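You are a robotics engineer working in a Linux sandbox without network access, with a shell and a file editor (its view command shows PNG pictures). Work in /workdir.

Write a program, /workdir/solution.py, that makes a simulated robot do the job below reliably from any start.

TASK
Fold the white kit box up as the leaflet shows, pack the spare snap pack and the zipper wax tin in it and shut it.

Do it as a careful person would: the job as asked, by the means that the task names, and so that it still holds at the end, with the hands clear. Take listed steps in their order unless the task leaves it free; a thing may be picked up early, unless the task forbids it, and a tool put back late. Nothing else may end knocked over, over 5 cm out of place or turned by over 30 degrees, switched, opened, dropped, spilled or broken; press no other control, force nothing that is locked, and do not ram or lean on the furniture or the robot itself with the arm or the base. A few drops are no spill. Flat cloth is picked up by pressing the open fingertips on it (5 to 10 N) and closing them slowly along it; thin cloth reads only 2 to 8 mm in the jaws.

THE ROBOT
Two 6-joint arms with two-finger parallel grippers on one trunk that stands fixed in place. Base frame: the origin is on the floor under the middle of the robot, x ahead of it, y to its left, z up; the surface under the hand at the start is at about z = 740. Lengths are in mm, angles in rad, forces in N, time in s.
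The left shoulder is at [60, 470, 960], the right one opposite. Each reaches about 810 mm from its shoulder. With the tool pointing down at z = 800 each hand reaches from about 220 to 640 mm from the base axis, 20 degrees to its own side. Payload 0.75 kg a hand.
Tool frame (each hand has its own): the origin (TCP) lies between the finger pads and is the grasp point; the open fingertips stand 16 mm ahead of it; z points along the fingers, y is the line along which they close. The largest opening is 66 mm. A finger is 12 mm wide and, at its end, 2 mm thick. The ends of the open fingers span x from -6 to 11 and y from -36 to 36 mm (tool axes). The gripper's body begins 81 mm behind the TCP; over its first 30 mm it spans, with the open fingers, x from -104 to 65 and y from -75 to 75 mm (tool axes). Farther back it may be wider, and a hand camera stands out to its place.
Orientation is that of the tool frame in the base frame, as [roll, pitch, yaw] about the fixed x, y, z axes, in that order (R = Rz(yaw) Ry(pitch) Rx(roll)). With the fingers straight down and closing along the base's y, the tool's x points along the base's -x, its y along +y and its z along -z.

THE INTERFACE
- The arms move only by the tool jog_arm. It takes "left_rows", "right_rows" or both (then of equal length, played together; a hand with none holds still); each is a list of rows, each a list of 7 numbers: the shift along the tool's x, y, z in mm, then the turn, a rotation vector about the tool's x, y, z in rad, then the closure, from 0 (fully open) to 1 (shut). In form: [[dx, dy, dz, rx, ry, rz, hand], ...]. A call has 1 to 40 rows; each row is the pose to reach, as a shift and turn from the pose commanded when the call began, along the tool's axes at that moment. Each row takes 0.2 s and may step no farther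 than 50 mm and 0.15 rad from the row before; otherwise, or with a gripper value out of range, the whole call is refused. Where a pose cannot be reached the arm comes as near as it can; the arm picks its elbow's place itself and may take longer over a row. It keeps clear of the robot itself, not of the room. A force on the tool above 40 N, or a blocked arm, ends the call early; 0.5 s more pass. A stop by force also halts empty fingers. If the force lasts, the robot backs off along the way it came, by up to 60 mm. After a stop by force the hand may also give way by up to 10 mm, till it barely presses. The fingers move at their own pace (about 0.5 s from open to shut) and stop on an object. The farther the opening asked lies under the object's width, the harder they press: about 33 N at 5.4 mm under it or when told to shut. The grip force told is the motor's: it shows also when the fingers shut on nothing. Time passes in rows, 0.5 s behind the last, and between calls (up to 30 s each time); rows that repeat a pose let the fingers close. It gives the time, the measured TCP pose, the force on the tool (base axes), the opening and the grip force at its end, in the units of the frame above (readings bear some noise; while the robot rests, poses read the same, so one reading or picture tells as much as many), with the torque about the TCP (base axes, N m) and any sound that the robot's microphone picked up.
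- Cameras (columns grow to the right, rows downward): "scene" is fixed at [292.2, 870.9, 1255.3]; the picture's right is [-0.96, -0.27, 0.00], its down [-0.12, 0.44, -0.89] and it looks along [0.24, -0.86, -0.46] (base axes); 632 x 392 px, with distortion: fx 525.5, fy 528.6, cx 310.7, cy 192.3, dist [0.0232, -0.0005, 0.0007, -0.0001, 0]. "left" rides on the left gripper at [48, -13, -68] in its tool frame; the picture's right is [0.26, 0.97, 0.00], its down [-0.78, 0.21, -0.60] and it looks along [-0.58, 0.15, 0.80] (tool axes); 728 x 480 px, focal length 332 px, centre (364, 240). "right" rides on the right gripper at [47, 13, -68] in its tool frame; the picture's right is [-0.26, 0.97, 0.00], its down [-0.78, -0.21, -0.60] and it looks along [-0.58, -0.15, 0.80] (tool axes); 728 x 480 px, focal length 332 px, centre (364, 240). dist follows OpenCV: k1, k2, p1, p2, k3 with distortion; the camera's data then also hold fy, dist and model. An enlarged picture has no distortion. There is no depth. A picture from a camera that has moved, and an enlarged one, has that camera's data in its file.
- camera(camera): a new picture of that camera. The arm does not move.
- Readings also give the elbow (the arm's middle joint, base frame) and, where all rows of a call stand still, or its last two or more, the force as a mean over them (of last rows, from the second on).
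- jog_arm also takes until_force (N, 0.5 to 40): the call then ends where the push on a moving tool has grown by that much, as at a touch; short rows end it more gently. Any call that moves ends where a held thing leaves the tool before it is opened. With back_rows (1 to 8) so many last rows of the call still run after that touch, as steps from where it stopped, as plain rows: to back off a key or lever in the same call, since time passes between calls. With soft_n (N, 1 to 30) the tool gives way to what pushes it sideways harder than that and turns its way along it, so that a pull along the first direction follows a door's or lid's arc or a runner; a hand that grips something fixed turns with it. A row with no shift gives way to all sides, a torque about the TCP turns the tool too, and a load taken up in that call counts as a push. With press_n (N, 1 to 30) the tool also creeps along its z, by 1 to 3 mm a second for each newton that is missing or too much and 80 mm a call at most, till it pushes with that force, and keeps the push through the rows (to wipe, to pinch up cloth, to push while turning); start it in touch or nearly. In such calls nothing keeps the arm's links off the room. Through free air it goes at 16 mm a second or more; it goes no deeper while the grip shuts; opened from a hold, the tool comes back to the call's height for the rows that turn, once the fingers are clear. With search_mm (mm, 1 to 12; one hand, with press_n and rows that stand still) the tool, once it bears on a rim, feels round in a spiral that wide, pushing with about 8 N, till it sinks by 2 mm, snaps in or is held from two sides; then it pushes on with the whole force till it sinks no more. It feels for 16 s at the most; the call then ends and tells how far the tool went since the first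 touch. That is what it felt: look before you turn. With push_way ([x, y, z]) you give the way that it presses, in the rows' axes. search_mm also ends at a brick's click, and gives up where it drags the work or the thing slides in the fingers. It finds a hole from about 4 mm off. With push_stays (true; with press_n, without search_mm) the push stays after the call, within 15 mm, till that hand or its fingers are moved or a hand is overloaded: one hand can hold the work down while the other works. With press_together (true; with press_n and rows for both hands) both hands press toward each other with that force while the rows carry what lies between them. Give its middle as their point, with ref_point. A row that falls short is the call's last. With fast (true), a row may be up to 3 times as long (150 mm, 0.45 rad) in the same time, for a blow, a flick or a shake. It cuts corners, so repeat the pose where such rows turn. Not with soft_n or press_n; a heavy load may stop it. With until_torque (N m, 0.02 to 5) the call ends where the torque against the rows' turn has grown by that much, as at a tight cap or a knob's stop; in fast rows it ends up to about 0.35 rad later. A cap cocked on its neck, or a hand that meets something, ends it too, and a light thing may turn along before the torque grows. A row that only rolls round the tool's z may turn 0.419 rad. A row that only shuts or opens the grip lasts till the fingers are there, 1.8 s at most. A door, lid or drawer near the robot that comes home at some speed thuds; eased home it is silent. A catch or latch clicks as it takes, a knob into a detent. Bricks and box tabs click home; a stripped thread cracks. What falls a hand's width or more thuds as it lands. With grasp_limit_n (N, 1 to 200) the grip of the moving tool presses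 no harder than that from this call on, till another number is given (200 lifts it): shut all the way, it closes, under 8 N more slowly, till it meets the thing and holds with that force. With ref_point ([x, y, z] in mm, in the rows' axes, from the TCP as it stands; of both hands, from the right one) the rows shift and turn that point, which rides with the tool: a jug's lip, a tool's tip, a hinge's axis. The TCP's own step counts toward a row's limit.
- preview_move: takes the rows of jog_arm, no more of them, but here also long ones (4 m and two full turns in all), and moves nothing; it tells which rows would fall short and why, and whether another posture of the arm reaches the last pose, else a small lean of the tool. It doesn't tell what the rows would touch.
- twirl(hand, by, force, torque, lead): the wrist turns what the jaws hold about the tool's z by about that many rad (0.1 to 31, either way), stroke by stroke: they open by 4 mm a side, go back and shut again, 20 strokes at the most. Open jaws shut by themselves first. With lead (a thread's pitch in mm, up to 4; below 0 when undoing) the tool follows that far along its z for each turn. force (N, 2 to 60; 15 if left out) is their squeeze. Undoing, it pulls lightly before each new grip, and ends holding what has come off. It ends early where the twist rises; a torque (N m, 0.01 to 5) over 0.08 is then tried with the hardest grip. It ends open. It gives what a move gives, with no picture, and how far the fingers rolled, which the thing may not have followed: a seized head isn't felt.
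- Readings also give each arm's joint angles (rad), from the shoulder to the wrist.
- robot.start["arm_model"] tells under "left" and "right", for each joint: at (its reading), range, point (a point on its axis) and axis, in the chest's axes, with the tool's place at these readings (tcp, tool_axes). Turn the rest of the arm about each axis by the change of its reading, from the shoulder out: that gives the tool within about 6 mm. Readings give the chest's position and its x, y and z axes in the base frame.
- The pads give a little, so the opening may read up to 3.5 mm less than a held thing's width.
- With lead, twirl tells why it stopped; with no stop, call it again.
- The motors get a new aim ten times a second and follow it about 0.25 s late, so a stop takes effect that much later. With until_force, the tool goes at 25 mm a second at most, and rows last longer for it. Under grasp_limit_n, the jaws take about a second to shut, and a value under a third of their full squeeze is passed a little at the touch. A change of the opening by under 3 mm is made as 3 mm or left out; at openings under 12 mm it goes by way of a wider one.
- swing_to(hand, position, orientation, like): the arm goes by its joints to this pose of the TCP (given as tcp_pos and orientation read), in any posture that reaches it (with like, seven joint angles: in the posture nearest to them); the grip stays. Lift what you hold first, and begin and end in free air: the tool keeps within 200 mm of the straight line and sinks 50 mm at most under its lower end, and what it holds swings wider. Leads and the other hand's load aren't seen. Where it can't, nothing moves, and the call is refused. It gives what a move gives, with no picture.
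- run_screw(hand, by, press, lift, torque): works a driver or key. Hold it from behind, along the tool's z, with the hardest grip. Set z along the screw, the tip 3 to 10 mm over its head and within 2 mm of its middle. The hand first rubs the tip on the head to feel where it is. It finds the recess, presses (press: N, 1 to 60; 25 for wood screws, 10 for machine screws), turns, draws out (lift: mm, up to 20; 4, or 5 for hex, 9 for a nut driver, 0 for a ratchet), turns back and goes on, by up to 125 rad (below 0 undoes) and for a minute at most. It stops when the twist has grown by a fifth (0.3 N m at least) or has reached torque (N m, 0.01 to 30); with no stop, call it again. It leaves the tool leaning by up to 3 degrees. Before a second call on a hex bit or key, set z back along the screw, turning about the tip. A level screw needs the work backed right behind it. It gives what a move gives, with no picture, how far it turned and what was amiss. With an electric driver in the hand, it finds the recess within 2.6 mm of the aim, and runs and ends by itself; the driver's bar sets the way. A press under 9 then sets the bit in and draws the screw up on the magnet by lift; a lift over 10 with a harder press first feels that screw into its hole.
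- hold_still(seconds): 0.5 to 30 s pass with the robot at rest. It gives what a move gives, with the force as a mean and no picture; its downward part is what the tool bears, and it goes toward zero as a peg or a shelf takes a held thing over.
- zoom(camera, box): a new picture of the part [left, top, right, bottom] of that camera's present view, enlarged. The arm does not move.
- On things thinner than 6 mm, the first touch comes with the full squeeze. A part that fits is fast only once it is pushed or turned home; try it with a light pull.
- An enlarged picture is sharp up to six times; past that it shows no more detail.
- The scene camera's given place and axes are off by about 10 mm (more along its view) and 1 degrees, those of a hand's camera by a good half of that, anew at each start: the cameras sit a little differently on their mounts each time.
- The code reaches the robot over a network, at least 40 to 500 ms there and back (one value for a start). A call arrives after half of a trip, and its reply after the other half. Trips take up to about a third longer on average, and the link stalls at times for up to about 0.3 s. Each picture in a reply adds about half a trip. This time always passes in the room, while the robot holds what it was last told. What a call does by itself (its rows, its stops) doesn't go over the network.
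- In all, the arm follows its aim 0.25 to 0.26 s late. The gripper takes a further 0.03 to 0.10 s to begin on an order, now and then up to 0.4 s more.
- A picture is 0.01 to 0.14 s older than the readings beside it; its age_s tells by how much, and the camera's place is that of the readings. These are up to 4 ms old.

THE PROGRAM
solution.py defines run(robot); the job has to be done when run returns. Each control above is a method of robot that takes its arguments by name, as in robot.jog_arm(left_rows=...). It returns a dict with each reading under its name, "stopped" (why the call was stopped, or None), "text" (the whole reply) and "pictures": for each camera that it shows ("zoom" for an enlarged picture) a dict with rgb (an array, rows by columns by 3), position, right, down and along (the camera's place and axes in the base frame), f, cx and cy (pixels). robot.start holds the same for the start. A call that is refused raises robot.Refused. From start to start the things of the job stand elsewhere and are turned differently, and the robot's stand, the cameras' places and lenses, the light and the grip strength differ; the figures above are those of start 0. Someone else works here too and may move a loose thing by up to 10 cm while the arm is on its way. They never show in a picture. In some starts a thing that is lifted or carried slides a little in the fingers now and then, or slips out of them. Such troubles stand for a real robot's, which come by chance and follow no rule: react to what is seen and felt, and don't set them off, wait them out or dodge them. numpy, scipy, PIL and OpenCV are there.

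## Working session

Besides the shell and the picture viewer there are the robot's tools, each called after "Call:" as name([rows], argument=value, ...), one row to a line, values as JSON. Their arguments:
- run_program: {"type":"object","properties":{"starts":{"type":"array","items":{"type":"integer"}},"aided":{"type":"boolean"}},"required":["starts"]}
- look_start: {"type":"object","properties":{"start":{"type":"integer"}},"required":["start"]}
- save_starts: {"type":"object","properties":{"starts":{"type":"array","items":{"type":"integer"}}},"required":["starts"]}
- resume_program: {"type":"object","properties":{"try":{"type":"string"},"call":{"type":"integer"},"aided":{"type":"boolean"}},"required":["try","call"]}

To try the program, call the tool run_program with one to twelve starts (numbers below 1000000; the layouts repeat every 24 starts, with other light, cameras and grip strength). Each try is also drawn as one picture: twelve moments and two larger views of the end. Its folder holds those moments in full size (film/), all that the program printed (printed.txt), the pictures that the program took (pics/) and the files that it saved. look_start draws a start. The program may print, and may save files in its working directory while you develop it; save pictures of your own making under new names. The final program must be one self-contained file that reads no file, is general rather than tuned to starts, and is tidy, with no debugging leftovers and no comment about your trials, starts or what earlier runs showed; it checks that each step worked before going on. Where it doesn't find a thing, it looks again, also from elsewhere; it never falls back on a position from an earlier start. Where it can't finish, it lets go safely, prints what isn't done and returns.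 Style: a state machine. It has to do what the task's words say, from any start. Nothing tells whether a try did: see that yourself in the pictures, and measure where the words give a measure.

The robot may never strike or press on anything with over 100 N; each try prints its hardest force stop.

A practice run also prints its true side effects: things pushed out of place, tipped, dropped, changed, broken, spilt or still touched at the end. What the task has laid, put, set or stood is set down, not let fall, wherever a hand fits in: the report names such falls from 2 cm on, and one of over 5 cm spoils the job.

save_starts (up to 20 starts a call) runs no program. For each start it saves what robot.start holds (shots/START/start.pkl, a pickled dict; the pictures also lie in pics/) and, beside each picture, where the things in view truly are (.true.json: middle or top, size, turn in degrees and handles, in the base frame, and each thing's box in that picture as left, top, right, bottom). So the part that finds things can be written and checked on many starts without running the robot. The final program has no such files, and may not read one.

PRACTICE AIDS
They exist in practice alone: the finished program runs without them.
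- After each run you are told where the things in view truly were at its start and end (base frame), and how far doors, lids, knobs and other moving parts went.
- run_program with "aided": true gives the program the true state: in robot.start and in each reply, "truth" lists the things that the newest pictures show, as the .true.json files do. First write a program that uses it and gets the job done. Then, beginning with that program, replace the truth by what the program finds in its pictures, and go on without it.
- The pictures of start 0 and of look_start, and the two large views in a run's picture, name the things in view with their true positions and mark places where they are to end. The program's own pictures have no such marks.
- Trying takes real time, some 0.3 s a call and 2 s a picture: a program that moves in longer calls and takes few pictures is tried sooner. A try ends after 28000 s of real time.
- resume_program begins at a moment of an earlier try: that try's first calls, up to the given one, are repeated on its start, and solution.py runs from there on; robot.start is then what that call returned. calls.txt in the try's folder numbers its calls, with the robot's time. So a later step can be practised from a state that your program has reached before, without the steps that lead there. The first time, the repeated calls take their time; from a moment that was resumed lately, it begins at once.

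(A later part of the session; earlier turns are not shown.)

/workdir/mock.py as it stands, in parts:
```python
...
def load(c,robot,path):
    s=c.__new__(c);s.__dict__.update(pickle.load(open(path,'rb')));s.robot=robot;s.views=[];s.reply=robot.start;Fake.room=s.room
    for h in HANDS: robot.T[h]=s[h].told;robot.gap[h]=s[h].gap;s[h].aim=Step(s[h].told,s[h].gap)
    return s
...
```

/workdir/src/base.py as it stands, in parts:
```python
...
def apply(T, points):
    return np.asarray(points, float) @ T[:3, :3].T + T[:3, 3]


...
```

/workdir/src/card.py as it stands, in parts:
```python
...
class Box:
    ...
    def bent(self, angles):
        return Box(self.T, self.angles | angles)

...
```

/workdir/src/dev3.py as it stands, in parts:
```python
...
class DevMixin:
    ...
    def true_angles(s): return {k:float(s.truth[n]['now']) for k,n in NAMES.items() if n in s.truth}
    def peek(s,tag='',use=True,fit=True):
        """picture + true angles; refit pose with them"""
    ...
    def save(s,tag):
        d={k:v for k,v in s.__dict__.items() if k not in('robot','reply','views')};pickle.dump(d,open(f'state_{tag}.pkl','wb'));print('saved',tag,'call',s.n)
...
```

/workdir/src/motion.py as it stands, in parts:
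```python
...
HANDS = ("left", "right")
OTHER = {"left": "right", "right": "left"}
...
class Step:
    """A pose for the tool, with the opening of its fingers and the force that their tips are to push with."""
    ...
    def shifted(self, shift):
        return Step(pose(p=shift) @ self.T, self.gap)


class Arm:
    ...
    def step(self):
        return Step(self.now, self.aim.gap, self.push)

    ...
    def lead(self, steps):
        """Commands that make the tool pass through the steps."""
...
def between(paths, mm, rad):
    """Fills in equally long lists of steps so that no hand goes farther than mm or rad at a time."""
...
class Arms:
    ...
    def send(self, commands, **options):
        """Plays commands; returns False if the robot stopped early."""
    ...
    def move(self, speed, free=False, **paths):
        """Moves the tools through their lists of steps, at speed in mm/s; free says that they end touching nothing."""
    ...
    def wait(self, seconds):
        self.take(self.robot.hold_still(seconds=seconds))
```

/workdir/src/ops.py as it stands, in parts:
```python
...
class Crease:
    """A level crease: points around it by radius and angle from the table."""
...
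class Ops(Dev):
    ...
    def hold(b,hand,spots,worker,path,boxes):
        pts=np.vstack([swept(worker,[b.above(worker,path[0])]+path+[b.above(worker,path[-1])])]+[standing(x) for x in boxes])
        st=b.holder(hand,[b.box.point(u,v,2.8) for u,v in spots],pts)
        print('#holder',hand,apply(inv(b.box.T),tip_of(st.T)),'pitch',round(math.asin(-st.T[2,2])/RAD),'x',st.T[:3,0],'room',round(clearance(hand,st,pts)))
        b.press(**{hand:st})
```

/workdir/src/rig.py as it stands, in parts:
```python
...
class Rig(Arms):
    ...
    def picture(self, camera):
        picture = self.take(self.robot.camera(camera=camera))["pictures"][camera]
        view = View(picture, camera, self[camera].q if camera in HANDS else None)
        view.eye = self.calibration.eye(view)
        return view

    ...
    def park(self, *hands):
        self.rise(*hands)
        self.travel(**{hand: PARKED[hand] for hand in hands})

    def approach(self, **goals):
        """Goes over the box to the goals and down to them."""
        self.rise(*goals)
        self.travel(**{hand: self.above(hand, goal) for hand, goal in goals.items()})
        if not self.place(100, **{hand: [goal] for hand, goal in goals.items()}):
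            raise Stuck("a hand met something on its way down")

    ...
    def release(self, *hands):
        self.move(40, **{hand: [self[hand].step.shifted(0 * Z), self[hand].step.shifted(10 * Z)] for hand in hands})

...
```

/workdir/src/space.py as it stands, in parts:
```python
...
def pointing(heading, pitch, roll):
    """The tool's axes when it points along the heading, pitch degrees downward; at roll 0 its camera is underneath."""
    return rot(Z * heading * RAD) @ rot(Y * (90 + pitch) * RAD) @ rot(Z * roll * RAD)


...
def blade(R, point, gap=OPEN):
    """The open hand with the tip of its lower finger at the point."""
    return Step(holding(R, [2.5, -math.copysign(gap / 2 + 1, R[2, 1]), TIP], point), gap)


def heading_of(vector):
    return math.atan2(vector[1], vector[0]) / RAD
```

```bash
cd /workdir && cat src/rig.py src/dev3.py src/ops.py mock.py solution.py
```

```text
from room import *
# ---8<---
# ---------------------------------------------------------------- moving and looking

HOLD, SLIDE = 10.0, 10.0
PARKED = {hand: Step(holding(pointing(-e * 45, 80, 0), TIP * Z, [330, e * 220, 980]), OPEN) for hand, e in zip(HANDS, (1, -1))}


class Stuck(Exception):
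    """A step cannot be done, or did not work."""


class Rig(Arms):
    """The two arms and the cameras, with what is known of the table and the box."""

    room = None

    # -- looking

    def picture(self, camera):
        picture = self.take(self.robot.camera(camera=camera))["pictures"][camera]
        view = View(picture, camera, self[camera].q if camera in HANDS else None)
        view.eye = self.calibration.eye(view)
        return view

    def close_up(self, points, margin=25):
        """An enlarged picture of the points from the scene camera."""
        self.scene.eye = self.calibration.eye(self.scene)
        pixels = self.scene.project(points)
        low, high = pixels.min(0) - margin, pixels.max(0) + margin
        frame = np.r_[low, high].clip(0, np.tile(self.scene.size, 2))
        view = View(self.take(self.robot.zoom(camera="scene", box=[int(c) for c in frame]))["pictures"]["zoom"], "scene")
        view.eye = self.calibration.eye(view)
        return view

    def viewpoints(self, hand, count):
        """Poses that show the flat blank to a hand's camera from very different postures of the arm."""
        poses, other = [], hand_points(OTHER[hand], self[OTHER[hand]].step)
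        for far in (220, 300, 380, 460):
            for u, v, turn, pitch, roll in itertools.product(
                    (-40, 40), (-50, 50, 130), (-60, -30, 0, 30, 60), (55, 70, 85), (0, 60, -60, 110, -110)):
                target = self.box.point(u, v)
                R = pointing(heading_of(target - SHOULDER[hand]) + turn, pitch, roll)
                step = Step(holding(R, apply(MOUNT[hand], far * Z), target), OPEN)
                if (R @ MOUNT[hand][:3, 2])[2] < -0.6 and tip_of(step.T)[2] > TABLE + 95 and self[hand].spare(step.T) > 0.12:
                    if self.roomy(hand, step, 45) and clearance(hand, step, other) > 55:
                        poses.append((joints(hand, step.T), step))
            if far >= 300 and len(poses) > 40:
                break
        chosen = [min(poses, key=lambda p: np.linalg.norm(p[0] - self[hand].q))]
        while len(chosen) < count:
            chosen.append(max(poses, key=lambda p: min(np.linalg.norm((p[0] - c[0]) * [3, 2, 2, 1, 1, 0.5]) for c in chosen)))
        return [step for _, step in min(itertools.permutations(chosen), key=lambda order: np.abs(np.diff(
            [self[hand].q, *(q for q, _ in order), self[hand].q], axis=0)).max(1).sum())]

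    def fit_blank(self, view, box, mm):
        doubt = spread(view.eye[:3, 3] - box.T[:3, 3], 10, 0.04) + np.diag([15, 15, 0.1, 0.001, 0.001, 0.05]) ** 2
        return Fit(view, box, doubt, mm=mm)

    def calibrate(self):
        self.scene = View(self.robot.start["pictures"]["scene"], "scene")
        self.calibration = calibration = Calibration(self.scene)
        guess = search_box(self.scene, Box(pose(p=TABLE * Z)))[0]
        calibration.fits = [self.fit_blank(self.scene, guess, 25)]
        self.box = calibration.solve(guess)
        self.scene.eye = calibration.eye(self.scene)
        self.room = Room(self.scene, self.box)
        self.park(*HANDS)
        calibration.fits = [self.fit_blank(self.close_up(self.box.corners()), self.box, 10)]
        for hand in HANDS:
            views = []
            for step in self.viewpoints(hand, 4):
                self.travel(**{hand: step})
                views.append(self.picture(hand))
                fit = self.fit_blank(views[-1], self.box, 50)
                if fit.share > 0.7 and fit.count > 90:
                    calibration.fits.append(fit)
                    self.box = calibration.solve(self.box)
            calibration.fingers[hand] = fit_fingers(views, self[hand].gap)[:2]
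            self.park(hand)
        self.box = calibration.solve(self.box)
        for hand in HANDS:
            self[hand].offset = calibration.offsets(hand)[0]
        self.scene.eye = calibration.eye(self.scene)
        self.room = Room(self.scene, self.box)

    # -- moving through free air

    def roomy(self, hand, step, margin=8):
        """Whether the hand keeps off the table, the robot's stand and what stands behind the box."""
        points = apply(step.T, hand_shape(hand, 6 * round(step.gap / 6))[0][:88])
        if points[32:, 2].min() < TABLE + margin or ((points[:, 0] < STAND[0]) & (points[:, 2] < STAND[1])).any():
            return False
        return self.room.depth(points).max() < self.room.back - margin

    def allowed(self, hand, steps):
        return all(self[hand].spare(step.T) > 0 and self.roomy(hand, step) for step in steps)

    def above(self, hand, step):
        """The same pose, high enough to pass over the box."""
        height = max(self.box.corners()[:, 2].max(), TABLE + 25) + 25
        return step.shifted(Z * max(0, height - hand_points(hand, step)[:, 2].min()))

    def route(self, hand, start, goal, straight):
        """A way over the box that turns the wrist evenly in its joints; straight keeps the fingertips on a line."""
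        a, b = joints(hand, start.T), joints(hand, goal.T)
        steps = []
        for t in np.linspace(0, 1, math.ceil(np.abs(b - a).max() / 0.1) + 2)[1:-1]:
            step = Step(forward(hand, a + (b - a) * t), goal.gap)
            steps.append(self.above(hand, step.shifted(straight * (tip_of(blend(start.T, goal.T, t)) - tip_of(step.T)))))
        return steps + [goal]

    def travel(self, **goals):
        """Takes the hands to the goals, each by the way that leaves it the most room."""
        ways = {}
        for hand, goal in goals.items():
            other, start = OTHER[hand], self[hand].step
            taken = swept(other, [self[other].step] + ways.get(other, [goals[other]] if other in goals else []))

            def room(way):
                turns = np.abs(np.diff([joints(hand, step.T) for step in [start] + way], axis=0)).max()
                return min(25, *(clearance(hand, step, taken) for step in way)) - 50 * (
                    turns > 0.3 or not self.allowed(hand, way[:-1]))
            ways[hand] = max([self.route(hand, start, goal, straight) for straight in (1, 0.5, 0)] + [
                self.route(hand, start, PARKED[hand], 0) + self.route(hand, PARKED[hand], goal, 0)], key=room)
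        count = max(map(len, ways.values()))
        if not self.move(230, True, **{hand: way + way[-1:] * (count - len(way)) for hand, way in ways.items()}):
            raise Stuck("an arm was stopped on its way")

    def rise(self, *hands):
        self.move(120, True, **{hand: [self.above(hand, self[hand].step.shifted(Z))] for hand in hands})

    def park(self, *hands):
        self.rise(*hands)
        self.travel(**{hand: PARKED[hand] for hand in hands})

    def approach(self, **goals):
        """Goes over the box to the goals and down to them."""
        self.rise(*goals)
        self.travel(**{hand: self.above(hand, goal) for hand, goal in goals.items()})
        if not self.place(100, **{hand: [goal] for hand, goal in goals.items()}):
            raise Stuck("a hand met something on its way down")

    # -- pressing on the card

    def press(self, force=HOLD, **steps):
        self.approach(**{hand: step.shifted(10 * Z) for hand, step in steps.items()})
        self.move(30, **{hand: [step, Step(step.T, step.gap, -force * Z)] for hand, step in steps.items()})

    def release(self, *hands):
        self.move(40, **{hand: [self[hand].step.shifted(0 * Z), self[hand].step.shifted(10 * Z)] for hand in hands})

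    def holder(self, hand, spots, obstacles):
        """The best way for a hand to press on one of the spots, which are given best first."""
        options = []
        for (k, spot), turn, pitch, roll in itertools.product(
                enumerate(spots), (0, -30, 30, -60, 60), (85, 75, 66, 58, 50), (0, 90, -90, 180)):
            options.append((k * 3 + (85 - pitch) / 4 + abs(turn) / 30, spot, turn, pitch, roll))
        best = (-np.inf, None)
        for _, spot, turn, pitch, roll in sorted(options, key=lambda option: option[0]):
            if self.room.depth(spot) < 15:
                continue
            step = fingertip(pointing(heading_of(spot - SHOULDER[hand]) + turn, pitch, roll), spot)
            if self.allowed(hand, [step, step.shifted(90 * Z)]):
                room = clearance(hand, step, obstacles)
                if room > best[0]:
                    best = (room, step)
                if room > 12:
                    break
        if best[0] < 3:
            raise Stuck("no room for the holding hand")
        return best[1]

    # -- sliding the box over the table

    def kept_on_table(self, box):
        """The box, shifted so that it keeps off the back of the table and does not tip over its edge."""
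        shift = min(0, self.room.back - 14 - self.room.depth(box.corners()).max())
        shift = max(shift, 40 - self.room.depth(box.point(0, 45)))
        return Box(pose(p=lift(self.room.inward) * shift) @ box.T, box.angles)

    def slide_path(self, goal):
        pivot = pose(p=45 * Y)
        a, b = self.box.T @ pivot, goal.T @ pivot
        count = math.ceil(max(np.linalg.norm(a[:3, 3] - b[:3, 3]) / 25, np.linalg.norm(offset(a, b)[3:]) / 0.15))
        path = [self.box]
        for t in np.linspace(0, 1, count + 1)[1:]:
            T = pose(blend(a, b, t)[:3, :3], blend(a, b, min(1, 1.6 * t))[:3, 3])
            path.append(self.kept_on_table(Box(T @ inv(pivot), self.box.angles)))
        return path

    def sliders(self, path):
        """Ways for both hands to keep a fingertip on the card while it follows the path; None if there are none."""
        probes = [path[k] for k in sorted({round(t) for t in np.linspace(0, len(path) - 1, 4)})]
        walls = [standing(box) for box in probes]
        spots = self.box.flat_spots()

        def steps(hand, boxes, spot, pitch, roll):
            points = [box.point(*spot, 2 * HALF_CARD) for box in boxes]
            return [fingertip(pointing(heading_of(p - SHOULDER[hand]), pitch, roll), p) for p in points]

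        def options(hand):
            for spot in spots:
                if min(self.room.depth(box.point(*spot)) for box in probes) < 15:
                    continue
                for roll in (0, 90, -90, 180):
                    for pitch in (82, 72, 62, 52):
                        way = steps(hand, probes, spot, pitch, roll)
                        if self.allowed(hand, way) and all(clearance(hand, *pair) > 6 for pair in zip(way, walls)):
                            yield way, (spot, pitch, roll)
                            break

        def worth(pair):
            (_, (a, pitch_a, _)), (_, (b, pitch_b, _)) = pair
            return min(math.dist(a, b), 320) + min(pitch_a, pitch_b)
        for (left, one), (right, two) in sorted(itertools.product(*map(options, HANDS)), key=worth, reverse=True):
            if math.dist(one[0], two[0]) > (170 if len(path) > 3 else 90) and all(clearance("left", a, hand_points("right", b)) > 18 for a, b in zip(left, right)):
                return {"left": steps("left", path, *one), "right": steps("right", path, *two)}
        return None

    def slide(self, goal):
        """One stroke toward the goal, with a fingertip of each hand on the card."""
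        path = self.slide_path(goal)
        while not (ways := self.sliders(path)):
            if len(path) <= 2:
                raise Stuck("the hands cannot reach the box together")
            path = path[:max(2, len(path) * 2 // 3)]
        self.press(SLIDE, **{hand: way[0] for hand, way in ways.items()})
        self.move(60, **{hand: [Step(step.T, 0.0, -SLIDE * Z) for step in way[1:]] for hand, way in ways.items()})
        self.release(*HANDS)
        self.box = path[-1]
        self.park(*HANDS)

    def look(self, loose=None, mm=20):
        view = self.close_up(self.box.corners())
        fit = Fit(view, self.box, np.diag([mm, mm, 0.3, 0.002, 0.002, mm / 200]) ** 2, loose, mm)
        self.box = fit.box.level()
        return fit
from rig import *
from dev import extra
import pickle,time,os
np.set_printoptions(precision=1,suppress=True,linewidth=200)
NAMES={'front':'front wall','top':'wall top','inner':'inner wall','back':'back wall','lid':'lid','flap':'lid flap'}
for s,n in ((-1,'left'),(1,'right')):
    NAMES['side',s]=n+' side';NAMES['wing',s]=n+' lid wing';NAMES['ear',s,-1]=n+' front ear';NAMES['ear',s,1]=n+' back ear'
def short(k): return k if isinstance(k,str) else k[0][0]+''.join('-+'[x>0] for x in k[1:])
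class DevMixin:
    truth=None;t=0;n=0;views=None;mock=False
    def take(s,r):
        super().take(r)
        if s.truth is None: s.truth={};s.views=[];s.n=-1
        s.t=r.get('time_s',s.t);s.n+=1
        for t in r.get('truth') or []: s.truth[t['name'].replace('white kit box ','')]=t
        e=[l for l in extra(r) if l.strip()] if 'text' in r else []
        if e and 'time_s' in r and len(r.get('pictures') or [])<2: print('  !',s.n,[l[:160] for l in e])
        return r
    def true_angles(s): return {k:float(s.truth[n]['now']) for k,n in NAMES.items() if n in s.truth}
    def peek(s,tag='',use=True,fit=True):
        """picture + true angles; refit pose with them"""
        view=s.close_up(np.vstack([s.box.corners(),s.box.point(0,0,110)]));A=s.true_angles()
        if use and not s.mock: s.box=s.box.bent(A)
        o=''
        if fit and not s.mock:
            f=Fit(view,s.box.bent(A),np.diag([20,20,.3,.002,.002,.1])**2,None,20)
            if f.share<.45:
                g=search_box(s.picture('scene'),s.box.bent(A))[0];view=s.close_up(g.corners());f2=Fit(view,g,np.diag([20,20,.3,.002,.002,.1])**2,None,20);print('  searched',f.share,f2.share);f=max(f,f2,key=lambda f:f.share)
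            d=offset(f.box.T,s.box.T)[[0,1,5]]/[1,1,RAD];s.box=Box(f.box.level().T,s.box.angles);o=f'moved {d} fit {f.share:.2f}'
        print(f'{tag} #{s.n} t={s.t:.0f}',' '.join(f'{short(k)}={v:.0f}' for k,v in A.items() if abs(v)>.9),o,'tilt',s.truth['white kit box']['tilt'])
        if not s.mock: pickle.dump(dict(tag=tag,view={k:v for k,v in view.__dict__.items() if k not in('smooth','hidden')},box=s.box.bent(A),hands={h:s[h].step for h in HANDS},n=s.n),open('peeks.pkl','ab'))
        return A
    def err(s,h,step,tag=''):
        print('   ',tag,h,'err',s[h].tip-tip_of(step.T),'F',s[h].force,'gap',s[h].gap)
    def save(s,tag):
        d={k:v for k,v in s.__dict__.items() if k not in('robot','reply','views')};pickle.dump(d,open(f'state_{tag}.pkl','wb'));print('saved',tag,'call',s.n)
    @classmethod
    def load(c,robot,path):
        s=c.__new__(c);s.__dict__.update(pickle.load(open(path,'rb')));s.robot=robot;s.views=[];s.reply=robot.start;return s
class Dev(DevMixin,Rig): pass
from dev3 import *
class Crease:
    """A level crease: points around it by radius and angle from the table."""
    def __init__(s,box,name,along=0):
        _,p,axis,outline=PANELS[name];T=box.frames()[PANELS[name][0]]
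        s.axis=T[:3,:2]@axis;s.out=np.cross(Z,s.axis);s.centre=apply(T,lift(p))
        s.centre=s.centre+s.axis*along
    def at(s,r,angle,behind=0):
        c,n=math.cos(angle*RAD),math.sin(angle*RAD)
        return s.centre+r*(c*s.out+n*Z)+behind*(n*s.out-c*Z)
class Ops(Dev):
    def bring(b,x,y,yaw,tol=12):
        for i in range(4):
            goal=b.kept_on_table(Box.at(x,y,yaw,b.box.angles));d=offset(goal.T,b.box.T)
            if np.linalg.norm(d[:2])<tol and abs(d[5])<.09: break
            b.slide(goal);b.peek('slid')
        print('at',b.box.T[:2,3],round(b.box.yaw))
    def hold(b,hand,spots,worker,path,boxes):
        pts=np.vstack([swept(worker,[b.above(worker,path[0])]+path+[b.above(worker,path[-1])])]+[standing(x) for x in boxes])
        st=b.holder(hand,[b.box.point(u,v,2.8) for u,v in spots],pts)
        print('#holder',hand,apply(inv(b.box.T),tip_of(st.T)),'pitch',round(math.asin(-st.T[2,2])/RAD),'x',st.T[:3,0],'room',round(clearance(hand,st,pts)))
        b.press(**{hand:st})
"""kinematic dry run: python mock.py start   (pictures are those of the start; Dev.mock=True; calibrate is skipped)"""
import sys,pickle,json,glob,runpy,copy; sys.path.insert(0,'/workdir/src')
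from dev3 import *
import dev3,rig
class Refused(Exception):pass
class Fake:
    Refused=Refused
    def __init__(s,n):
        d=pickle.load(open(f'/workdir/shots/{n}/start.pkl','rb'));s.pics=d['pictures']
        s.truth=json.load(open(glob.glob(f'/workdir/shots/{n}/pics/*scene*.true.json')[0]))['things']
        s.T={h:pose(Rotation.from_euler('xyz',d[h+'_orientation']).as_matrix(),d[h+'_tcp_pos']) for h in HANDS};s.gap={h:66. for h in HANDS};s.t=0;s.n=0
        s.start=dict(s.rep(),pictures=s.pics)
    def rep(s):
        r=dict(time_s=s.t,stopped=None,text='',truth=s.truth,pictures={})
        for h in HANDS:
            r.update({h+'_tcp_pos':s.T[h][:3,3].tolist(),h+'_orientation':Rotation.from_matrix(s.T[h][:3,:3]).as_euler('xyz').tolist(),h+'_finger_gap':s.gap[h],h+'_ft_force':[0,0,0],h+'_finger_force':0})
        return r
    def jog_arm(s,left_rows=None,right_rows=None,**k):
        rows={h:r for h,r in zip(HANDS,(left_rows,right_rows)) if r};T0=dict(s.T);s.n+=1;warn={}
        N=len(next(iter(rows.values())));assert 1<=N<=40
        for i in range(N):
            for h,r in rows.items():
                T=T0[h]@pose(rot(r[i][3:6]),r[i][:3]);D=inv(s.T[h])@T;assert 0<=r[i][6]<=1
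                assert np.linalg.norm(D[:3,3])<=50 and np.linalg.norm(rotvec(D[:3,:3]))<=.15
                q0=joints(h,s.T[h]);s.T[h]=T;s.gap[h]=66*(1-r[i][6]);q=joints(h,T)
                if (q<JOINT_LOW).any() or (q>JOINT_HIGH).any() or np.abs(forward(h,q)-T).max()>.5 or np.abs(q-q0).max()>.6: warn[h+' limit']=q.round(2).tolist()
                if q[4]<.12: warn[h+' singular']=q.round(2).tolist()
                p=hand_points(h,Step(T,s.gap[h]))
                if ((p[:,0]<190)&(p[:,2]<860)).any(): warn[h+' stand']=1
                if hasattr(Fake,'room') and Fake.room.depth(p).max()>Fake.room.back: warn[h+' back']=round(Fake.room.depth(p).max()-Fake.room.back)
            g=clearance('left',Step(s.T['left'],s.gap['left']),hand_points('right',Step(s.T['right'],s.gap['right'])))
            if g<warn.get('hands',5): warn['hands']=round(g,1)
        s.t+=N*.2+.5
        if warn:
            import traceback;print('WARN call',s.n,warn,[f.name for f in traceback.extract_stack()[-7:-2]])
        return s.rep()
    def hold_still(s,seconds): s.t+=seconds;s.n+=1;return s.rep()
    def camera(s,camera): s.n+=1;return dict(stopped=None,text='taken',truth=s.truth,pictures={camera:s.pics[camera]})
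    def zoom(s,camera,box): s.n+=1;return dict(stopped=None,text='taken',truth=s.truth,pictures={'zoom':s.pics[camera]})
import motion;motion.trailing=lambda h,T:(np.zeros(6),np.zeros(6));motion.STIFFNESS=motion.STIFFNESS*1e6
DevMixin.mock=True;DevMixin.save=lambda s,t:None
def load(c,robot,path):
    s=c.__new__(c);s.__dict__.update(pickle.load(open(path,'rb')));s.robot=robot;s.views=[];s.reply=robot.start;Fake.room=s.room
    for h in HANDS: robot.T[h]=s[h].told;robot.gap[h]=s[h].gap;s[h].aim=Step(s[h].told,s[h].gap)
    return s
DevMixin.load=classmethod(load)
import builtins;P=builtins.print
builtins.print=lambda *x,**k:P(*x,**k) if 'file' in k or '-v' in sys.argv or (x and str(x[0]).startswith(('WARN','#'))) else None
for n in [int(a) for a in sys.argv[1:] if a!='-v'] or [20]:
    def calibrate(s):
        s.scene=View(s.robot.start['pictures']['scene'],'scene');s.calibration=Calibration(s.scene);s.calibration.misfits=0
        s.box=Box(pickle.load(open('/workdir/scenes.pkl','rb'))[n][1]);s.room=Fake.room=pickle.load(open('/workdir/rooms.pkl','rb'))[n];s.park(*HANDS)
        for h in HANDS:
            for st in s.viewpoints(h,4): s.travel(**{h:st})
            s.park(h)
    Rig.calibrate=calibrate
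    F=Fake(n);t=time.time()
    try: runpy.run_path('/workdir/solution.py')['run'](F);P(n,'ok',F.n,'calls',round(F.t),'s; cpu',round(time.time()-t))
    except Stuck as e: P(n,'STUCK',e)
import sys; sys.path.insert(0,'/workdir/src')
from ops import *
def run(robot):
    b=Ops.load(robot,'/workdir/runs/031_start20/state_A.pkl')
    s,h=1,'right'
    b.press(left=fingertip(pointing(-60,52,0),b.box.point(-30,0,2.8)));b.peek()
    for el in (85,75,55):
      for pre,dn in ((4,1),(8,1),(12,1),(4,5),(8,5)):
        c=Crease(b.box,('side',s));R=pointing(heading_of(-c.out),el,90*s)
        def at(r,z,f=0): st=blade(R,c.at(r,0)+(z-1.4+math.cos(el*RAD))*Z);return Step(st.T,66,-f*Z)
        def where():
            p=apply(b[h].now,[2.5,-math.copysign(34,R[2,1]),16])-c.centre;return np.array([p@c.out,p@c.axis,p[2]+1.4])
        if (pre,dn)==(4,1): b.approach(**{h:at(61,8)})
        else: b.move(60,True,**{h:[at(64,12),at(61,8)]})
        b.move(25,**{h:[at(61,0),at(60,0,dn)]});w0=where()
        b.move(20,**{h:[at(56-pre,0,dn)]});w1=where()
        b.move(15,**{h:[at(56-pre,0,0),at(56-pre,8)]});w2=where();b.picture(h);t=b.truth['white kit box']
        print(el,pre,dn,w0,w1,w2,'side',b.truth['right side']['now'],t['centre'],t['yaw'])
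      b.move(60,True,**{h:[at(64,12)]});b.peek()
```

```bash
cd /workdir && ls pics runs | head -120; cat src/dev.py | head -30; ls runs/032_start20; cat shots/0/pics/*scene*.true.json | head -c 3500
```

```text
pics:
all0.png
all1.png
m.png
m1.png
z.png

runs:
002_start1
004_start5
005_start3
006_start3
007_start3
008_start20
009_start20
010_start20
011_start20
012_start20
013_start20
014_start20
015_start20
016_start20
017_start20
018_start20
018_start3
019_start20
020_start20
021_start20
022_start20
023_start20
024_start20
025_start20
026_start20
027_start20
027_start3
027_start7
028_start16
028_start20
028_start3
028_start7
029_start20
030_start20
031_start20
032_start20
from base import *
from kin0 import *
import time, pickle
np.set_printoptions(precision=1,suppress=True,linewidth=200)
def rd(r,h): return pose(Rotation.from_euler('xyz',r[h+'_orientation']).as_matrix(),r[h+'_tcp_pos'])
class Bot:
    def __init__(s,robot):
        s.robot=robot;s.r=robot.start
        s.cmd={h:rd(s.r,h) for h in SH}
        if s.r['time_s']<.1:
            for h in SH: s.cmd[h][:3,:3]=np.diag([-1.,1,-1])
        s.grip={h:(1. if s.r[h+'_finger_gap']<10 else 0.) for h in SH}
        s.truth={};s.upd(s.r)
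    def upd(s,r):
        for t in r.get('truth') or []: s.truth[t['name'].replace('white kit box ','')]=t
    def T(s,h): return rd(s.r,h)
    def go(s,step=30,turn=0.14,hold=0,grip={},verbose=True,**kw):
        paths={h:kw.pop(h) for h in list(kw) if h in SH}
        for h in paths:
            if not isinstance(paths[h],list): paths[h]=[paths[h]]
        s.grip.update(grip)
        n=len(next(iter(paths.values())));seq={h:[] for h in paths};prev={h:s.cmd[h] for h in paths}
        for i in range(n):
            k=1
            for h in paths:
                D=inv(prev[h])@paths[h][i]
                k=max(k,math.ceil(np.linalg.norm(D[:3,3])/step),math.ceil(np.linalg.norm(rotvec(D[:3,:3]))/turn))
            for h in paths:
                seq[h]+=[blend(prev[h],paths[h][i],(j+1)/k) for j in range(k)];prev[h]=paths[h][i]
        for h in paths: seq[h]+=[seq[h][-1]]*hold
calls.txt
film
film.png
peeks.pkl
pics
printed.txt
solution.py
{"time_s": 0.0, "things": [{"name": "white kit box", "centre": [441.0, 39.0, 741.0], "size": [173.0, 133.0, 3.0], "yaw": -12.0, "tilt": 0, "foot_top_z": [740.0, 743.0], "box": [298, 205, 411, 260]}, {"name": "spare snap pack", "centre": [490.0, -372.0, 749.0], "size": [68.0, 46.0, 18.0], "yaw": -129.0, "tilt": 0, "foot_top_z": [740.0, 758.0], "box": [352, 136, 384, 153]}, {"name": "white kit box inside", "top": [441.0, 41.0, 743.0], "size": [146.0, 96.0], "yaw": -12.0}, {"name": "zipper wax tin", "centre": [463.0, -247.0, 749.0], "size": [50.0, 50.0, 18.0], "yaw": -159.0, "tilt": 0, "foot_top_z": [740.0, 758.0], "box": [359, 157, 381, 173]}, {"name": "white kit box left side", "centre": [329.0, 62.0, 741.0], "moves": "turns", "axis": [0.2, 0.98, 0.0], "pivot": [356.0, 57.0, 741.0], "now": -0.0, "shut_open": [90.0, 0.0], "box": [387, 225, 438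, 268]}, {"name": "white kit box left back ear", "centre": [348.0, 153.0, 741.0], "handles": [[363.0, 173.0, 741.0]], "moves": "turns", "axis": [0.98, -0.2, 0.0], "pivot": [341.0, 124.0, 741.0], "now": 0.0, "shut_open": [90.0, 0.0], "box": [376, 259, 417, 286]}, {"name": "white kit box left front ear", "centre": [310.0, -28.0, 741.0], "handles": [[316.0, -53.0, 741.0]], "moves": "turns", "axis": [-0.98, 0.2, 0.0], "pivot": [315.0, 1.0, 741.0], "now": -0.0, "shut_open": [90.0, 0.0], "box": [412, 211, 443, 231]}, {"name": "white kit box back wall", "centre": [460.0, 132.0, 741.0], "moves": "turns", "axis": [0.98, -0.2, 0.0], "pivot": [454.0, 104.0, 741.0], "now": -0.0, "shut_open": [90.0, 0.0], "box": [283, 236, 387, 278]}, {"name": "white kit box front wall", "centre": [421.0, -53.0, 741.0], "moves": "turns", "axis": [-0.98, 0.2, 0.0], "pivot": [427.0, -26.0, 741.0], "now": -0.0, "shut_open": [90.0, 0.0], "box": [329, 193, 420, 225]}, {"name": "white kit box wall top", "centre": [415.0, -83.0, 741.0], "moves": "turns", "axis": [-0.98, 0.2, 0.0], "pivot": [416.0, -80.0, 741.0], "now": -0.0, "shut_open": [90.0, 0.0], "box": [342, 192, 418, 211]}, {"name": "white kit box left lid wing", "centre": [378.0, 242.0, 741.0], "handles": [[363.0, 259.0, 741.0]], "moves": "turns", "axis": [0.2, 0.98, 0.0], "pivot": [398.0, 235.0, 741.0], "now": 0.0, "shut_open": [90.0, 0.0], "box": [343, 278, 387, 322]}, {"name": "white kit box inner wall", "centre": [409.0, -113.0, 741.0], "handles": [[405.0, -132.0, 741.0]], "moves": "turns", "axis": [-0.98, 0.2, 0.0], "pivot": [415.0, -87.0, 741.0], "now": -0.0, "shut_open": [90.0, 0.0], "box": [343, 182, 425, 210]}, {"name": "white kit box lid", "centre": [478.0, 219.0, 741.0], "moves": "turns", "axis": [0.98, -0.2, 0.0], "pivot": [465.0, 158.0,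 741.0], "now": 0.0, "shut_open": [90.0, 0.0], "box": [246, 251, 372, 323]}, {"name": "white kit box right side", "centre": [552.0, 16.0, 741.0], "moves": "turns", "axis": [-0.2, -0.98, 0.0], "pivot": [525.0, 22.0, 741.0], "now": 0.0, "shut_open": [90.0, 0.0], "box": [273, 200, 328, 235]}, {"name": "white kit box right back ear", "centre": [571.0, 107.0, 741.0], "handles": [[571.0, 130.0, 741.0]], "moves": "turns", "axis": [0.98, -0.2, 0.0], "pivot": [566.0, 78.0, 741.0], "now": 0.0, "shut_open": [90.0, 0.0], "box": [262, 228, 297, 251]}, {"name": "white kit box right front ear", "centre": [533.0, -75.0, 741.0], "handles": [[525.0, -96.0, 741.0]], "moves": "turns", "axis": [-0.98, 0.2, 0.0], "pivot": [540.0, -46.0, 741.0], "now": -0.0, "shut_open": [90.0, 0.0], "box": [306, 189, 339, 205]}]}
```

View /workdir/start0/pics/000_scene.png

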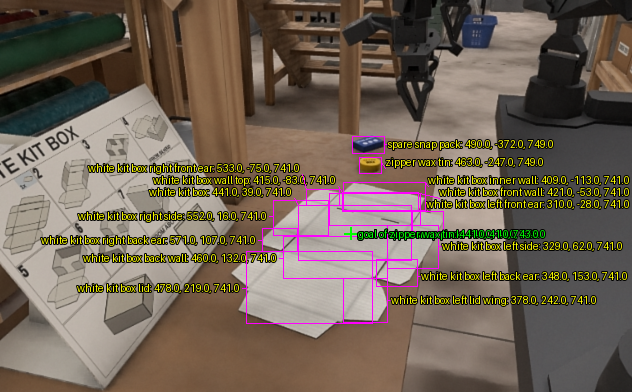

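```bash
cd /workdir
cat > solution.py <<'E'
import sys; sys.path.insert(0,'/workdir/src')
from ops import *
def run(robot):
    b=Ops.load(robot,'/workdir/runs/031_start20/state_A.pkl')
    for s,h,el in ((1,'right',55),(-1,'left',72)):
        o=OTHER[h]
        c=Crease(b.box,('side',s));R=pointing(heading_of(-c.out),el,90*s)
        def at(r,z,f=0): st=blade(R,c.at(r,0)+(z-1.4+math.cos(el*RAD))*Z);return Step(st.T,66,-f*Z)
        def where():
            p=apply(b[h].now,[2.5,-math.copysign(34,R[2,1]),16])-c.centre;return np.array([math.hypot(p@c.out,p[2]),math.atan2(p[2],p@c.out)/RAD])
        arc=[blade(R,c.at(np.interp(a,[10,40],[46,42]),a,np.interp(a,[40,70],[0,2.5]))) for a in range(10,137,7)]
        b.hold(o,[(-30*s,0),(-50*s,0)],h,[at(61,8)]+arc,[b.box,b.box.bent({('side',s):136})])
        b.approach(**{h:at(61,8)})
        b.move(25,**{h:[at(61,0),at(60,0,1),at(46,0,1),at(46,0,0)]})
        for k in (0,1,2,3,4,5,6):
            b.move(20,**{h:arc[k:k+1]});b.picture(h);t=b.truth['white kit box']
            print(el,10+7*k,where(),'side',b.true_angles()['side',s],t['centre'],t['yaw'],b[h].force)
        b.move(60,**{h:arc[7:]});b.picture(h);print(where(),b.true_angles())
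        b.wait(6)
        b.move(80,True,**{h:arc[::-1][:9]})
        b.release(o);b.park(*HANDS);b.peek()
    b.save('S')
E
python mock.py 20
```

```text
#holder left [-28.1  -2.4   3.9] pitch 58 x [ 1.   0.1 -0. ] room 15
#holder right [29.2  2.1  4.7] pitch 50 x [0.7 0.3 0.6] room 13
20 ok 60 calls 87 s; cpu 2
```

Call:
resume_program(try="031_start20", call=58, aided=true)

```text
start 20: the program ran to its end; ended at 240 s after 66 calls; force stops 0; side effects: none; picture: runs/033_start20/film.png
truly, at the start (base frame, mm): white kit box middle [463.0, 6.0, 741.0], turned 1.0 degrees; spare snap pack middle [494.0, -266.0, 749.0], turned 61.0 degrees; white kit box inside top [463.0, 8.0, 743.0], turned 1.0 degrees; zipper wax tin middle [401.0, -258.0, 749.0], turned 152.0 degrees; white kit box left back ear middle [347.0, 97.0, 741.0], turned to 0.0 degrees (shut 90.0, open 0.0); white kit box left side middle [349.0, 4.0, 741.0], turned to 0.0 degrees (shut 90.0, open 0.0); white kit box left lid wing middle [357.0, 190.0, 741.0], turned to 0.0 degrees (shut 90.0, open 0.0); white kit box back wall middle [461.0, 100.0, 741.0], turned to -0.0 degrees (shut 90.0, open 0.0); white kit box lid middle [460.0, 189.0, 741.0], turned to 0.0 degrees (shut 90.0, open 0.0); white kit box left front ear middle [351.0, -89.0, 741.0], turned to -0.0 degrees (shut 90.0, open 0.0); white kit box inner wall middle [466.0, -150.0, 741.0], turned to -0.0 degrees (shut 90.0, open 0.0); white kit box front wall middle [465.0, -88.0, 741.0], turned to -0.0 degrees (shut 90.0, open 0.0); white kit box lid flap middle [458.0, 274.0, 741.0], turned to 0.0 degrees (shut 90.0, open 0.0); white kit box wall top middle [465.0, -119.0, 741.0], turned to -0.0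 degrees (shut 90.0, open 0.0); white kit box right back ear middle [575.0, 100.0, 741.0], turned to 0.0 degrees (shut 90.0, open 0.0); white kit box right lid wing middle [562.0, 194.0, 741.0], turned to 0.0 degrees (shut 90.0, open 0.0)
truly, at the end (base frame, mm): white kit box middle [383.0, 24.0, 742.0], turned -86.0 degrees; spare snap pack middle [494.0, -266.0, 749.0], turned 61.0 degrees; white kit box inside top [384.0, 24.0, 743.0], turned -86.0 degrees; zipper wax tin middle [401.0, -258.0, 749.0], turned 152.0 degrees; white kit box left side middle [374.0, 138.0, 742.0], turned to 0.6 degrees (shut 90.0, open 0.0); white kit box left front ear middle [282.0, 131.0, 742.0], turned to 0.0 degrees (shut 90.0, open 0.0); white kit box right front ear middle [298.0, -97.0, 742.0], turned to 0.0 degrees (shut 90.0, open 0.0); white kit box right side middle [391.0, -90.0, 742.0], turned to 0.4 degrees (shut 90.0, open 0.0); white kit box left back ear middle [467.0, 144.0, 742.0], turned to 0.0 degrees (shut 90.0, open 0.0); white kit box right back ear middle [483.0, -83.0, 742.0], turned to 0.1 degrees (shut 90.0, open 0.0); white kit box front wall middle [289.0, 17.0, 742.0], turned to 0.0 degrees (shut 90.0, open 0.0); white kit box wall top middle [258.0, 15.0, 742.0], turned to 0.0 degrees (shut 90.0, open 0.0); white kit box inner wall middle [227.0, 13.0, 742.0], turned to 0.0 degrees (shut 90.0, open 0.0); white kit box back wall middle [477.0, 30.0, 742.0], turned to 0.0 degrees (shut 90.0, open 0.0); white kit box left lid wing middle [561.0, 139.0, 742.0], turned to 0.0 degrees (shut 90.0, open 0.0); white kit box right lid wing middle [576.0, -65.0, 742.0], turned to 0.1 degrees (shut 90.0, open 0.0)
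truly, parts that move: white kit box left back ear turns from 90 (shut) to 0 (open) degrees: 0 at the start, 0 to 0 on the way, 0 at the end; white kit box left side turns from 90 (shut) to 0 (open) degrees: 0 at the start, 0 to 6.3 on the way, 0.6 at the end; white kit box left lid wing turns from 90 (shut) to 0 (open) degrees: 0 at the start, 0 to 0 on the way, 0 at the end; white kit box back wall turns from 90 (shut) to 0 (open) degrees: -0 at the start, -0 to -0 on the way, 0 at the end; white kit box lid turns from 90 (shut) to 0 (open) degrees: 0 at the start, 0 to 0 on the way, -0 at the end; white kit box left front ear turns from 90 (shut) to 0 (open) degrees: -0 at the start, -0 to -0 on the way, 0 at the end; white kit box inner wall turns from 90 (shut) to 0 (open) degrees: -0 at the start, -0 to -0 on the way, 0 at the end; white kit box front wall turns from 90 (shut) to 0 (open) degrees: -0 at the start, -0 to -0 on the way, 0 at the end
#holder left [-28.1  -2.4   3.9] pitch 58 x [ 1.   0.1 -0. ] room 15
55 10 [49.4  9.4] side 0.4 [385.0, 28.0, 741.0] -86.0 [-0.5  0.  -4.5]
55 17 [45.1 21.4] side 0.4 [385.0, 28.0, 741.0] -86.0 [-0.9 -0.4 -4.6]
55 24 [43.8 25.1] side 0.4 [385.0, 28.0, 741.0] -86.0 [-1.1 -0.2 -3.9]
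55 31 [44.  33.9] side 0.4 [384.0, 28.0, 741.0] -86.0 [-0.5 -1.1 -4. ]
55 38 [43.2 39.1] side 0.4 [384.0, 28.0, 741.0] -86.0 [-0.2 -0.2 -3.1]
55 45 [42.  44.8] side 0.4 [384.0, 28.0, 741.0] -86.0 [-3.9 -3.8  1.9]
55 52 [40.8 50.3] side 0.4 [384.0, 28.0, 741.0] -86.0 [-6.  -5.   1.1]
[ 44.2 131.9] {'front': 0.0, 'top': 0.0, 'inner': 0.0, 'back': 0.0, 'lid': -0.0, 'flap': 0.1, ('side', -1): 0.0, ('wing', -1): 0.0, ('ear', -1, -1): 0.0, ('ear', -1, 1): 0.0, ('side', 1): 0.4, ('wing', 1): 0.1, ('ear', 1, -1): 0.0, ('ear', 1, 1): 0.1}
 #92 t=184  moved [-1.1  2.6  0.1] fit 0.86 tilt 0
#holder right [27.7  0.4  4.7] pitch 50 x [0.1 0.8 0.6] room 13
72 10 [52.5  5. ] side 6.3 [383.0, 25.0, 741.0] -86.0 [ 1.5  6.8 -5.8]
72 17 [47. 17.] side 0.6 [383.0, 25.0, 741.0] -86.0 [ 0.   1.3 -4.1]
72 24 [46.2 24.3] side 0.6 [383.0, 25.0, 741.0] -86.0 [-0.3  0.8 -4.7]
72 31 [44.8 27.5] side 0.6 [383.0, 25.0, 741.0] -86.0 [ 0.2  0.6 -4.2]
72 38 [43.3 36.4] side 0.6 [383.0, 25.0, 741.0] -86.0 [-0.9  1.3 -5.1]
72 45 [43.2 41.1] side 0.6 [383.0, 25.0, 741.0] -86.0 [-1.8  1.8 -4.3]
72 52 [43.1 47.6] side 0.6 [383.0, 25.0, 741.0] -86.0 [-1.3  1.9 -3.1]
[ 40.5 132.2] {'front': 0.0, 'top': 0.0, 'inner': 0.0, 'back': 0.0, 'lid': -0.0, 'flap': 0.1, ('side', -1): 0.6, ('wing', -1): 0.0, ('ear', -1, -1): 0.0, ('ear', -1, 1): 0.0, ('side', 1): 0.4, ('wing', 1): 0.1, ('ear', 1, -1): 0.0, ('ear', 1, 1): 0.1}
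 #124 t=240  moved [-1.7 -4.   0.3] fit 0.85 tilt 0
saved S call 124
```

```bash
cd /workdir && cat >> src/ops.py <<'E'
    def flick(b,h,name,L,v,el,pre,speed,top=50,spots=None,down=1):
        o=OTHER[h];s=name[1]
        c=Crease(b.box,name);c.centre=c.centre+b.box.T[:3,1]*v
        R=pointing(heading_of(-c.out),el,90*s)
        def at(r,z,f=0): st=blade(R,c.at(r,0)+(z-1.4+abs(math.cos(el*RAD)))*Z);return Step(st.T,66,-f*Z)
        arc=[at((L+1-pre)*math.cos(a*RAD),(L+1-pre)*math.sin(a*RAD)) for a in np.arange(speed/4,top+speed/4,speed/4)]
        b.hold(o,spots,h,[at(L+6,8)]+arc,[b.box,b.box.bent({name:top})])
        b.approach(**{h:at(L+6,8)})
        st=between({h:[b[h].step,at(L+6,0),at(L+5,0,down),at(L+1-pre,0,down)]},5,.1)[h]
        b.send({h:b[h].lead(st+arc)})
        p=apply(b[h].now,[2.5,-math.copysign(34,R[2,1]),16])-c.centre
        b.picture(h);print('FLICK',name,'el',el,'pre',pre,'speed',speed,'tip r,a',np.array([math.hypot(p@c.out,p[2]),math.atan2(p[2],p@c.out)/RAD]),'true',b.true_angles()[name],b[h].force)
        b.move(60,True,**{h:[b[h].step.shifted(25*c.out+10*Z)]})
        b.release(o);b.park(*HANDS);b.peek()
E
cat > solution.py <<'E'
import sys; sys.path.insert(0,'/workdir/src')
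from ops import *
def run(robot):
    b=Ops.load(robot,'/workdir/runs/031_start20/state_A.pkl')
    for s,h,el,sp in ((1,'right',88,60),(-1,'left',72,60)):
        b.flick(h,('side',s),55,0,el,11,sp,spots=[(-30*s,0),(-50*s,0)])
        b.flick(h,('wing',s),47.2,199,el,11,sp/2,spots=[(-30*s,190),(-50*s,190)])
E
python mock.py 20
```

```text
#holder left [-27.3   0.2   4. ] pitch 66 x [ 0.1 -0.9  0.4] room 14
#holder left [-47.3 191.    3.6] pitch 75 x [ 0.4 -0.9  0.3] room 14
WARN call 20 {'right limit': [0.63, 1.31, 0.2, 0.03, 1.63, 0.53]} ['run', 'flick', 'approach', 'travel', 'move']
WARN call 21 {'right limit': [0.63, 1.37, 0.2, 0.03, 1.57, 0.53]} ['run', 'flick', 'approach', 'place', 'move']
WARN call 22 {'right limit': [0.63, 1.37, 0.2, 0.03, 1.57, 0.53]} ['run', 'flick', 'approach', 'place', 'move']
WARN call 23 {'right limit': [0.63, 1.37, 0.2, 0.03, 1.57, 0.53]} ['run', 'flick', 'approach', 'place', 'move']
WARN call 24 {'right limit': [0.67, 1.34, 0.2, 0.03, 1.6, 0.57]} ['<module>', 'run', 'flick']
#holder right [30.1  3.2  3.3] pitch 75 x [-0.8  0.6 -0. ] room 13
#holder right [ 26.1 194.8   7.9] pitch 50 x [-0.6 -0.5 -0.6] room 21
20 ok 58 calls 101 s; cpu 2
```

Call:
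resume_program(try="031_start20", call=58, aided=true)

```text
start 20: the program ran to its end; ended at 251 s after 67 calls; force stops 0; side effects: none; picture: runs/034_start20/film.png
truly, at the start (base frame, mm): white kit box middle [463.0, 6.0, 741.0], turned 1.0 degrees; spare snap pack middle [494.0, -266.0, 749.0], turned 61.0 degrees; white kit box inside top [463.0, 8.0, 743.0], turned 1.0 degrees; zipper wax tin middle [401.0, -258.0, 749.0], turned 152.0 degrees; white kit box left back ear middle [347.0, 97.0, 741.0], turned to 0.0 degrees (shut 90.0, open 0.0); white kit box left side middle [349.0, 4.0, 741.0], turned to 0.0 degrees (shut 90.0, open 0.0); white kit box left lid wing middle [357.0, 190.0, 741.0], turned to 0.0 degrees (shut 90.0, open 0.0); white kit box back wall middle [461.0, 100.0, 741.0], turned to -0.0 degrees (shut 90.0, open 0.0); white kit box lid middle [460.0, 189.0, 741.0], turned to 0.0 degrees (shut 90.0, open 0.0); white kit box left front ear middle [351.0, -89.0, 741.0], turned to -0.0 degrees (shut 90.0, open 0.0); white kit box inner wall middle [466.0, -150.0, 741.0], turned to -0.0 degrees (shut 90.0, open 0.0); white kit box front wall middle [465.0, -88.0, 741.0], turned to -0.0 degrees (shut 90.0, open 0.0); white kit box lid flap middle [458.0, 274.0, 741.0], turned to 0.0 degrees (shut 90.0, open 0.0); white kit box wall top middle [465.0, -119.0, 741.0], turned to -0.0 degrees (shut 90.0, open 0.0); white kit box right back ear middle [575.0, 100.0, 741.0], turned to 0.0 degrees (shut 90.0, open 0.0); white kit box right lid wing middle [562.0, 194.0, 741.0], turned to 0.0 degrees (shut 90.0, open 0.0)
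truly, at the end (base frame, mm): white kit box middle [379.0, 23.0, 742.0], turned -86.0 degrees; spare snap pack middle [494.0, -266.0, 749.0], turned 61.0 degrees; white kit box inside top [381.0, 23.0, 743.0], turned -86.0 degrees; zipper wax tin middle [401.0, -258.0, 749.0], turned 152.0 degrees; white kit box left side middle [372.0, 137.0, 742.0], turned to 0.0 degrees (shut 90.0, open 0.0); white kit box left front ear middle [279.0, 131.0, 742.0], turned to 0.0 degrees (shut 90.0, open 0.0); white kit box right front ear middle [294.0, -97.0, 742.0], turned to 0.0 degrees (shut 90.0, open 0.0); white kit box right side middle [386.0, -91.0, 742.0], turned to 0.0 degrees (shut 90.0, open 0.0); white kit box left back ear middle [464.0, 143.0, 742.0], turned to 0.0 degrees (shut 90.0, open 0.0); white kit box right back ear middle [479.0, -85.0, 742.0], turned to 0.0 degrees (shut 90.0, open 0.0); white kit box front wall middle [285.0, 17.0, 742.0], turned to 0.0 degrees (shut 90.0, open 0.0); white kit box wall top middle [254.0, 15.0, 742.0], turned to 0.0 degrees (shut 90.0, open 0.0); white kit box inner wall middle [224.0, 13.0, 742.0], turned to 0.0 degrees (shut 90.0, open 0.0); white kit box back wall middle [473.0, 29.0, 742.0], turned to -0.0 degrees (shut 90.0, open 0.0); white kit box left lid wing middle [558.0, 137.0, 742.0], turned to 0.0 degrees (shut 90.0, open 0.0); white kit box right lid wing middle [571.0, -67.0, 742.0], turned to 0.1 degrees (shut 90.0, open 0.0)
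truly, parts that move: white kit box left back ear turns from 90 (shut) to 0 (open) degrees: 0 at the start, 0 to 0 on the way, 0 at the end; white kit box left side turns from 90 (shut) to 0 (open) degrees: 0 at the start, 0 to 0 on the way, 0 at the end; white kit box left lid wing turns from 90 (shut) to 0 (open) degrees: 0 at the start, 0 to 0 on the way, 0 at the end; white kit box back wall turns from 90 (shut) to 0 (open) degrees: -0 at the start, -0.1 to -0 on the way, -0 at the end; white kit box lid turns from 90 (shut) to 0 (open) degrees: 0 at the start, 0 to 0 on the way, 0 at the end; white kit box left front ear turns from 90 (shut) to 0 (open) degrees: -0 at the start, -0 to -0 on the way, 0 at the end; white kit box inner wall turns from 90 (shut) to 0 (open) degrees: -0 at the start, -0 to -0 on the way, 0 at the end; white kit box front wall turns from 90 (shut) to 0 (open) degrees: -0 at the start, -0 to -0 on the way, 0 at the end
#holder left [-27.3   0.2   4. ] pitch 66 x [ 0.1 -0.9  0.4] room 14
FLICK ('side', 1) el 88 pre 11 speed 60 tip r,a [44.3 57.6] true 0.0 [-5.7 -7.2  2.4]
 #75 t=162  moved [0.4 1.1 0. ] fit 0.86 tilt 0
#holder left [-47.3 191.    3.6] pitch 75 x [ 0.4 -0.9  0.3] room 14
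  ! 84 ['right hand out of reach, approached as far as the arm can: row 1 (row 1: joint 2 at its end (1 is at the shoulder); short by 9.0 mm and 0.017 rad)']
  ! 85 ['right hand out of reach, approached as far as the arm can: row 2 (row 2: joint 2 at its end (1 is at the shoulder); short by 9.0 mm and 0.0 rad)']
  ! 86 ['right hand out of reach, approached as far as the arm can: row 1 (row 1: joint 2 at its end (1 is at the shoulder); short by 4.0 mm and 0.0 rad)']
  ! 87 ['right hand out of reach, approached as far as the arm can: row 7 (row 7: joint 2 at its end (1 is at the shoulder); short by 4.0 mm and 0.0 rad)']
FLICK ('wing', 1) el 88 pre 11 speed 30.0 tip r,a [92.4 12.5] true 0.1 [-2.8 -1.9  2.4]
 #93 t=195  moved [-1.8  2.4  0.2] fit 0.86 tilt 0
#holder right [30.1  3.2  3.3] pitch 75 x [-0.8  0.6 -0. ] room 15
FLICK ('side', -1) el 72 pre 11 speed 60 tip r,a [39.7 50. ] true 0.0 [-4.1  3.8 -0.6]
 #107 t=222  moved [-0.7 -2.5 -0.1] fit 0.86 tilt 0
#holder right [ 30.9 192.9   3.9] pitch 58 x [-0.7  0.7 -0. ] room 26
FLICK ('wing', -1) el 72 pre 11 speed 30.0 tip r,a [32.8 51.4] true 0.0 [-14.3   9.2   1. ]
 #125 t=251  moved [-4.3 -3.3 -0.2] fit 0.86 tilt 0
```

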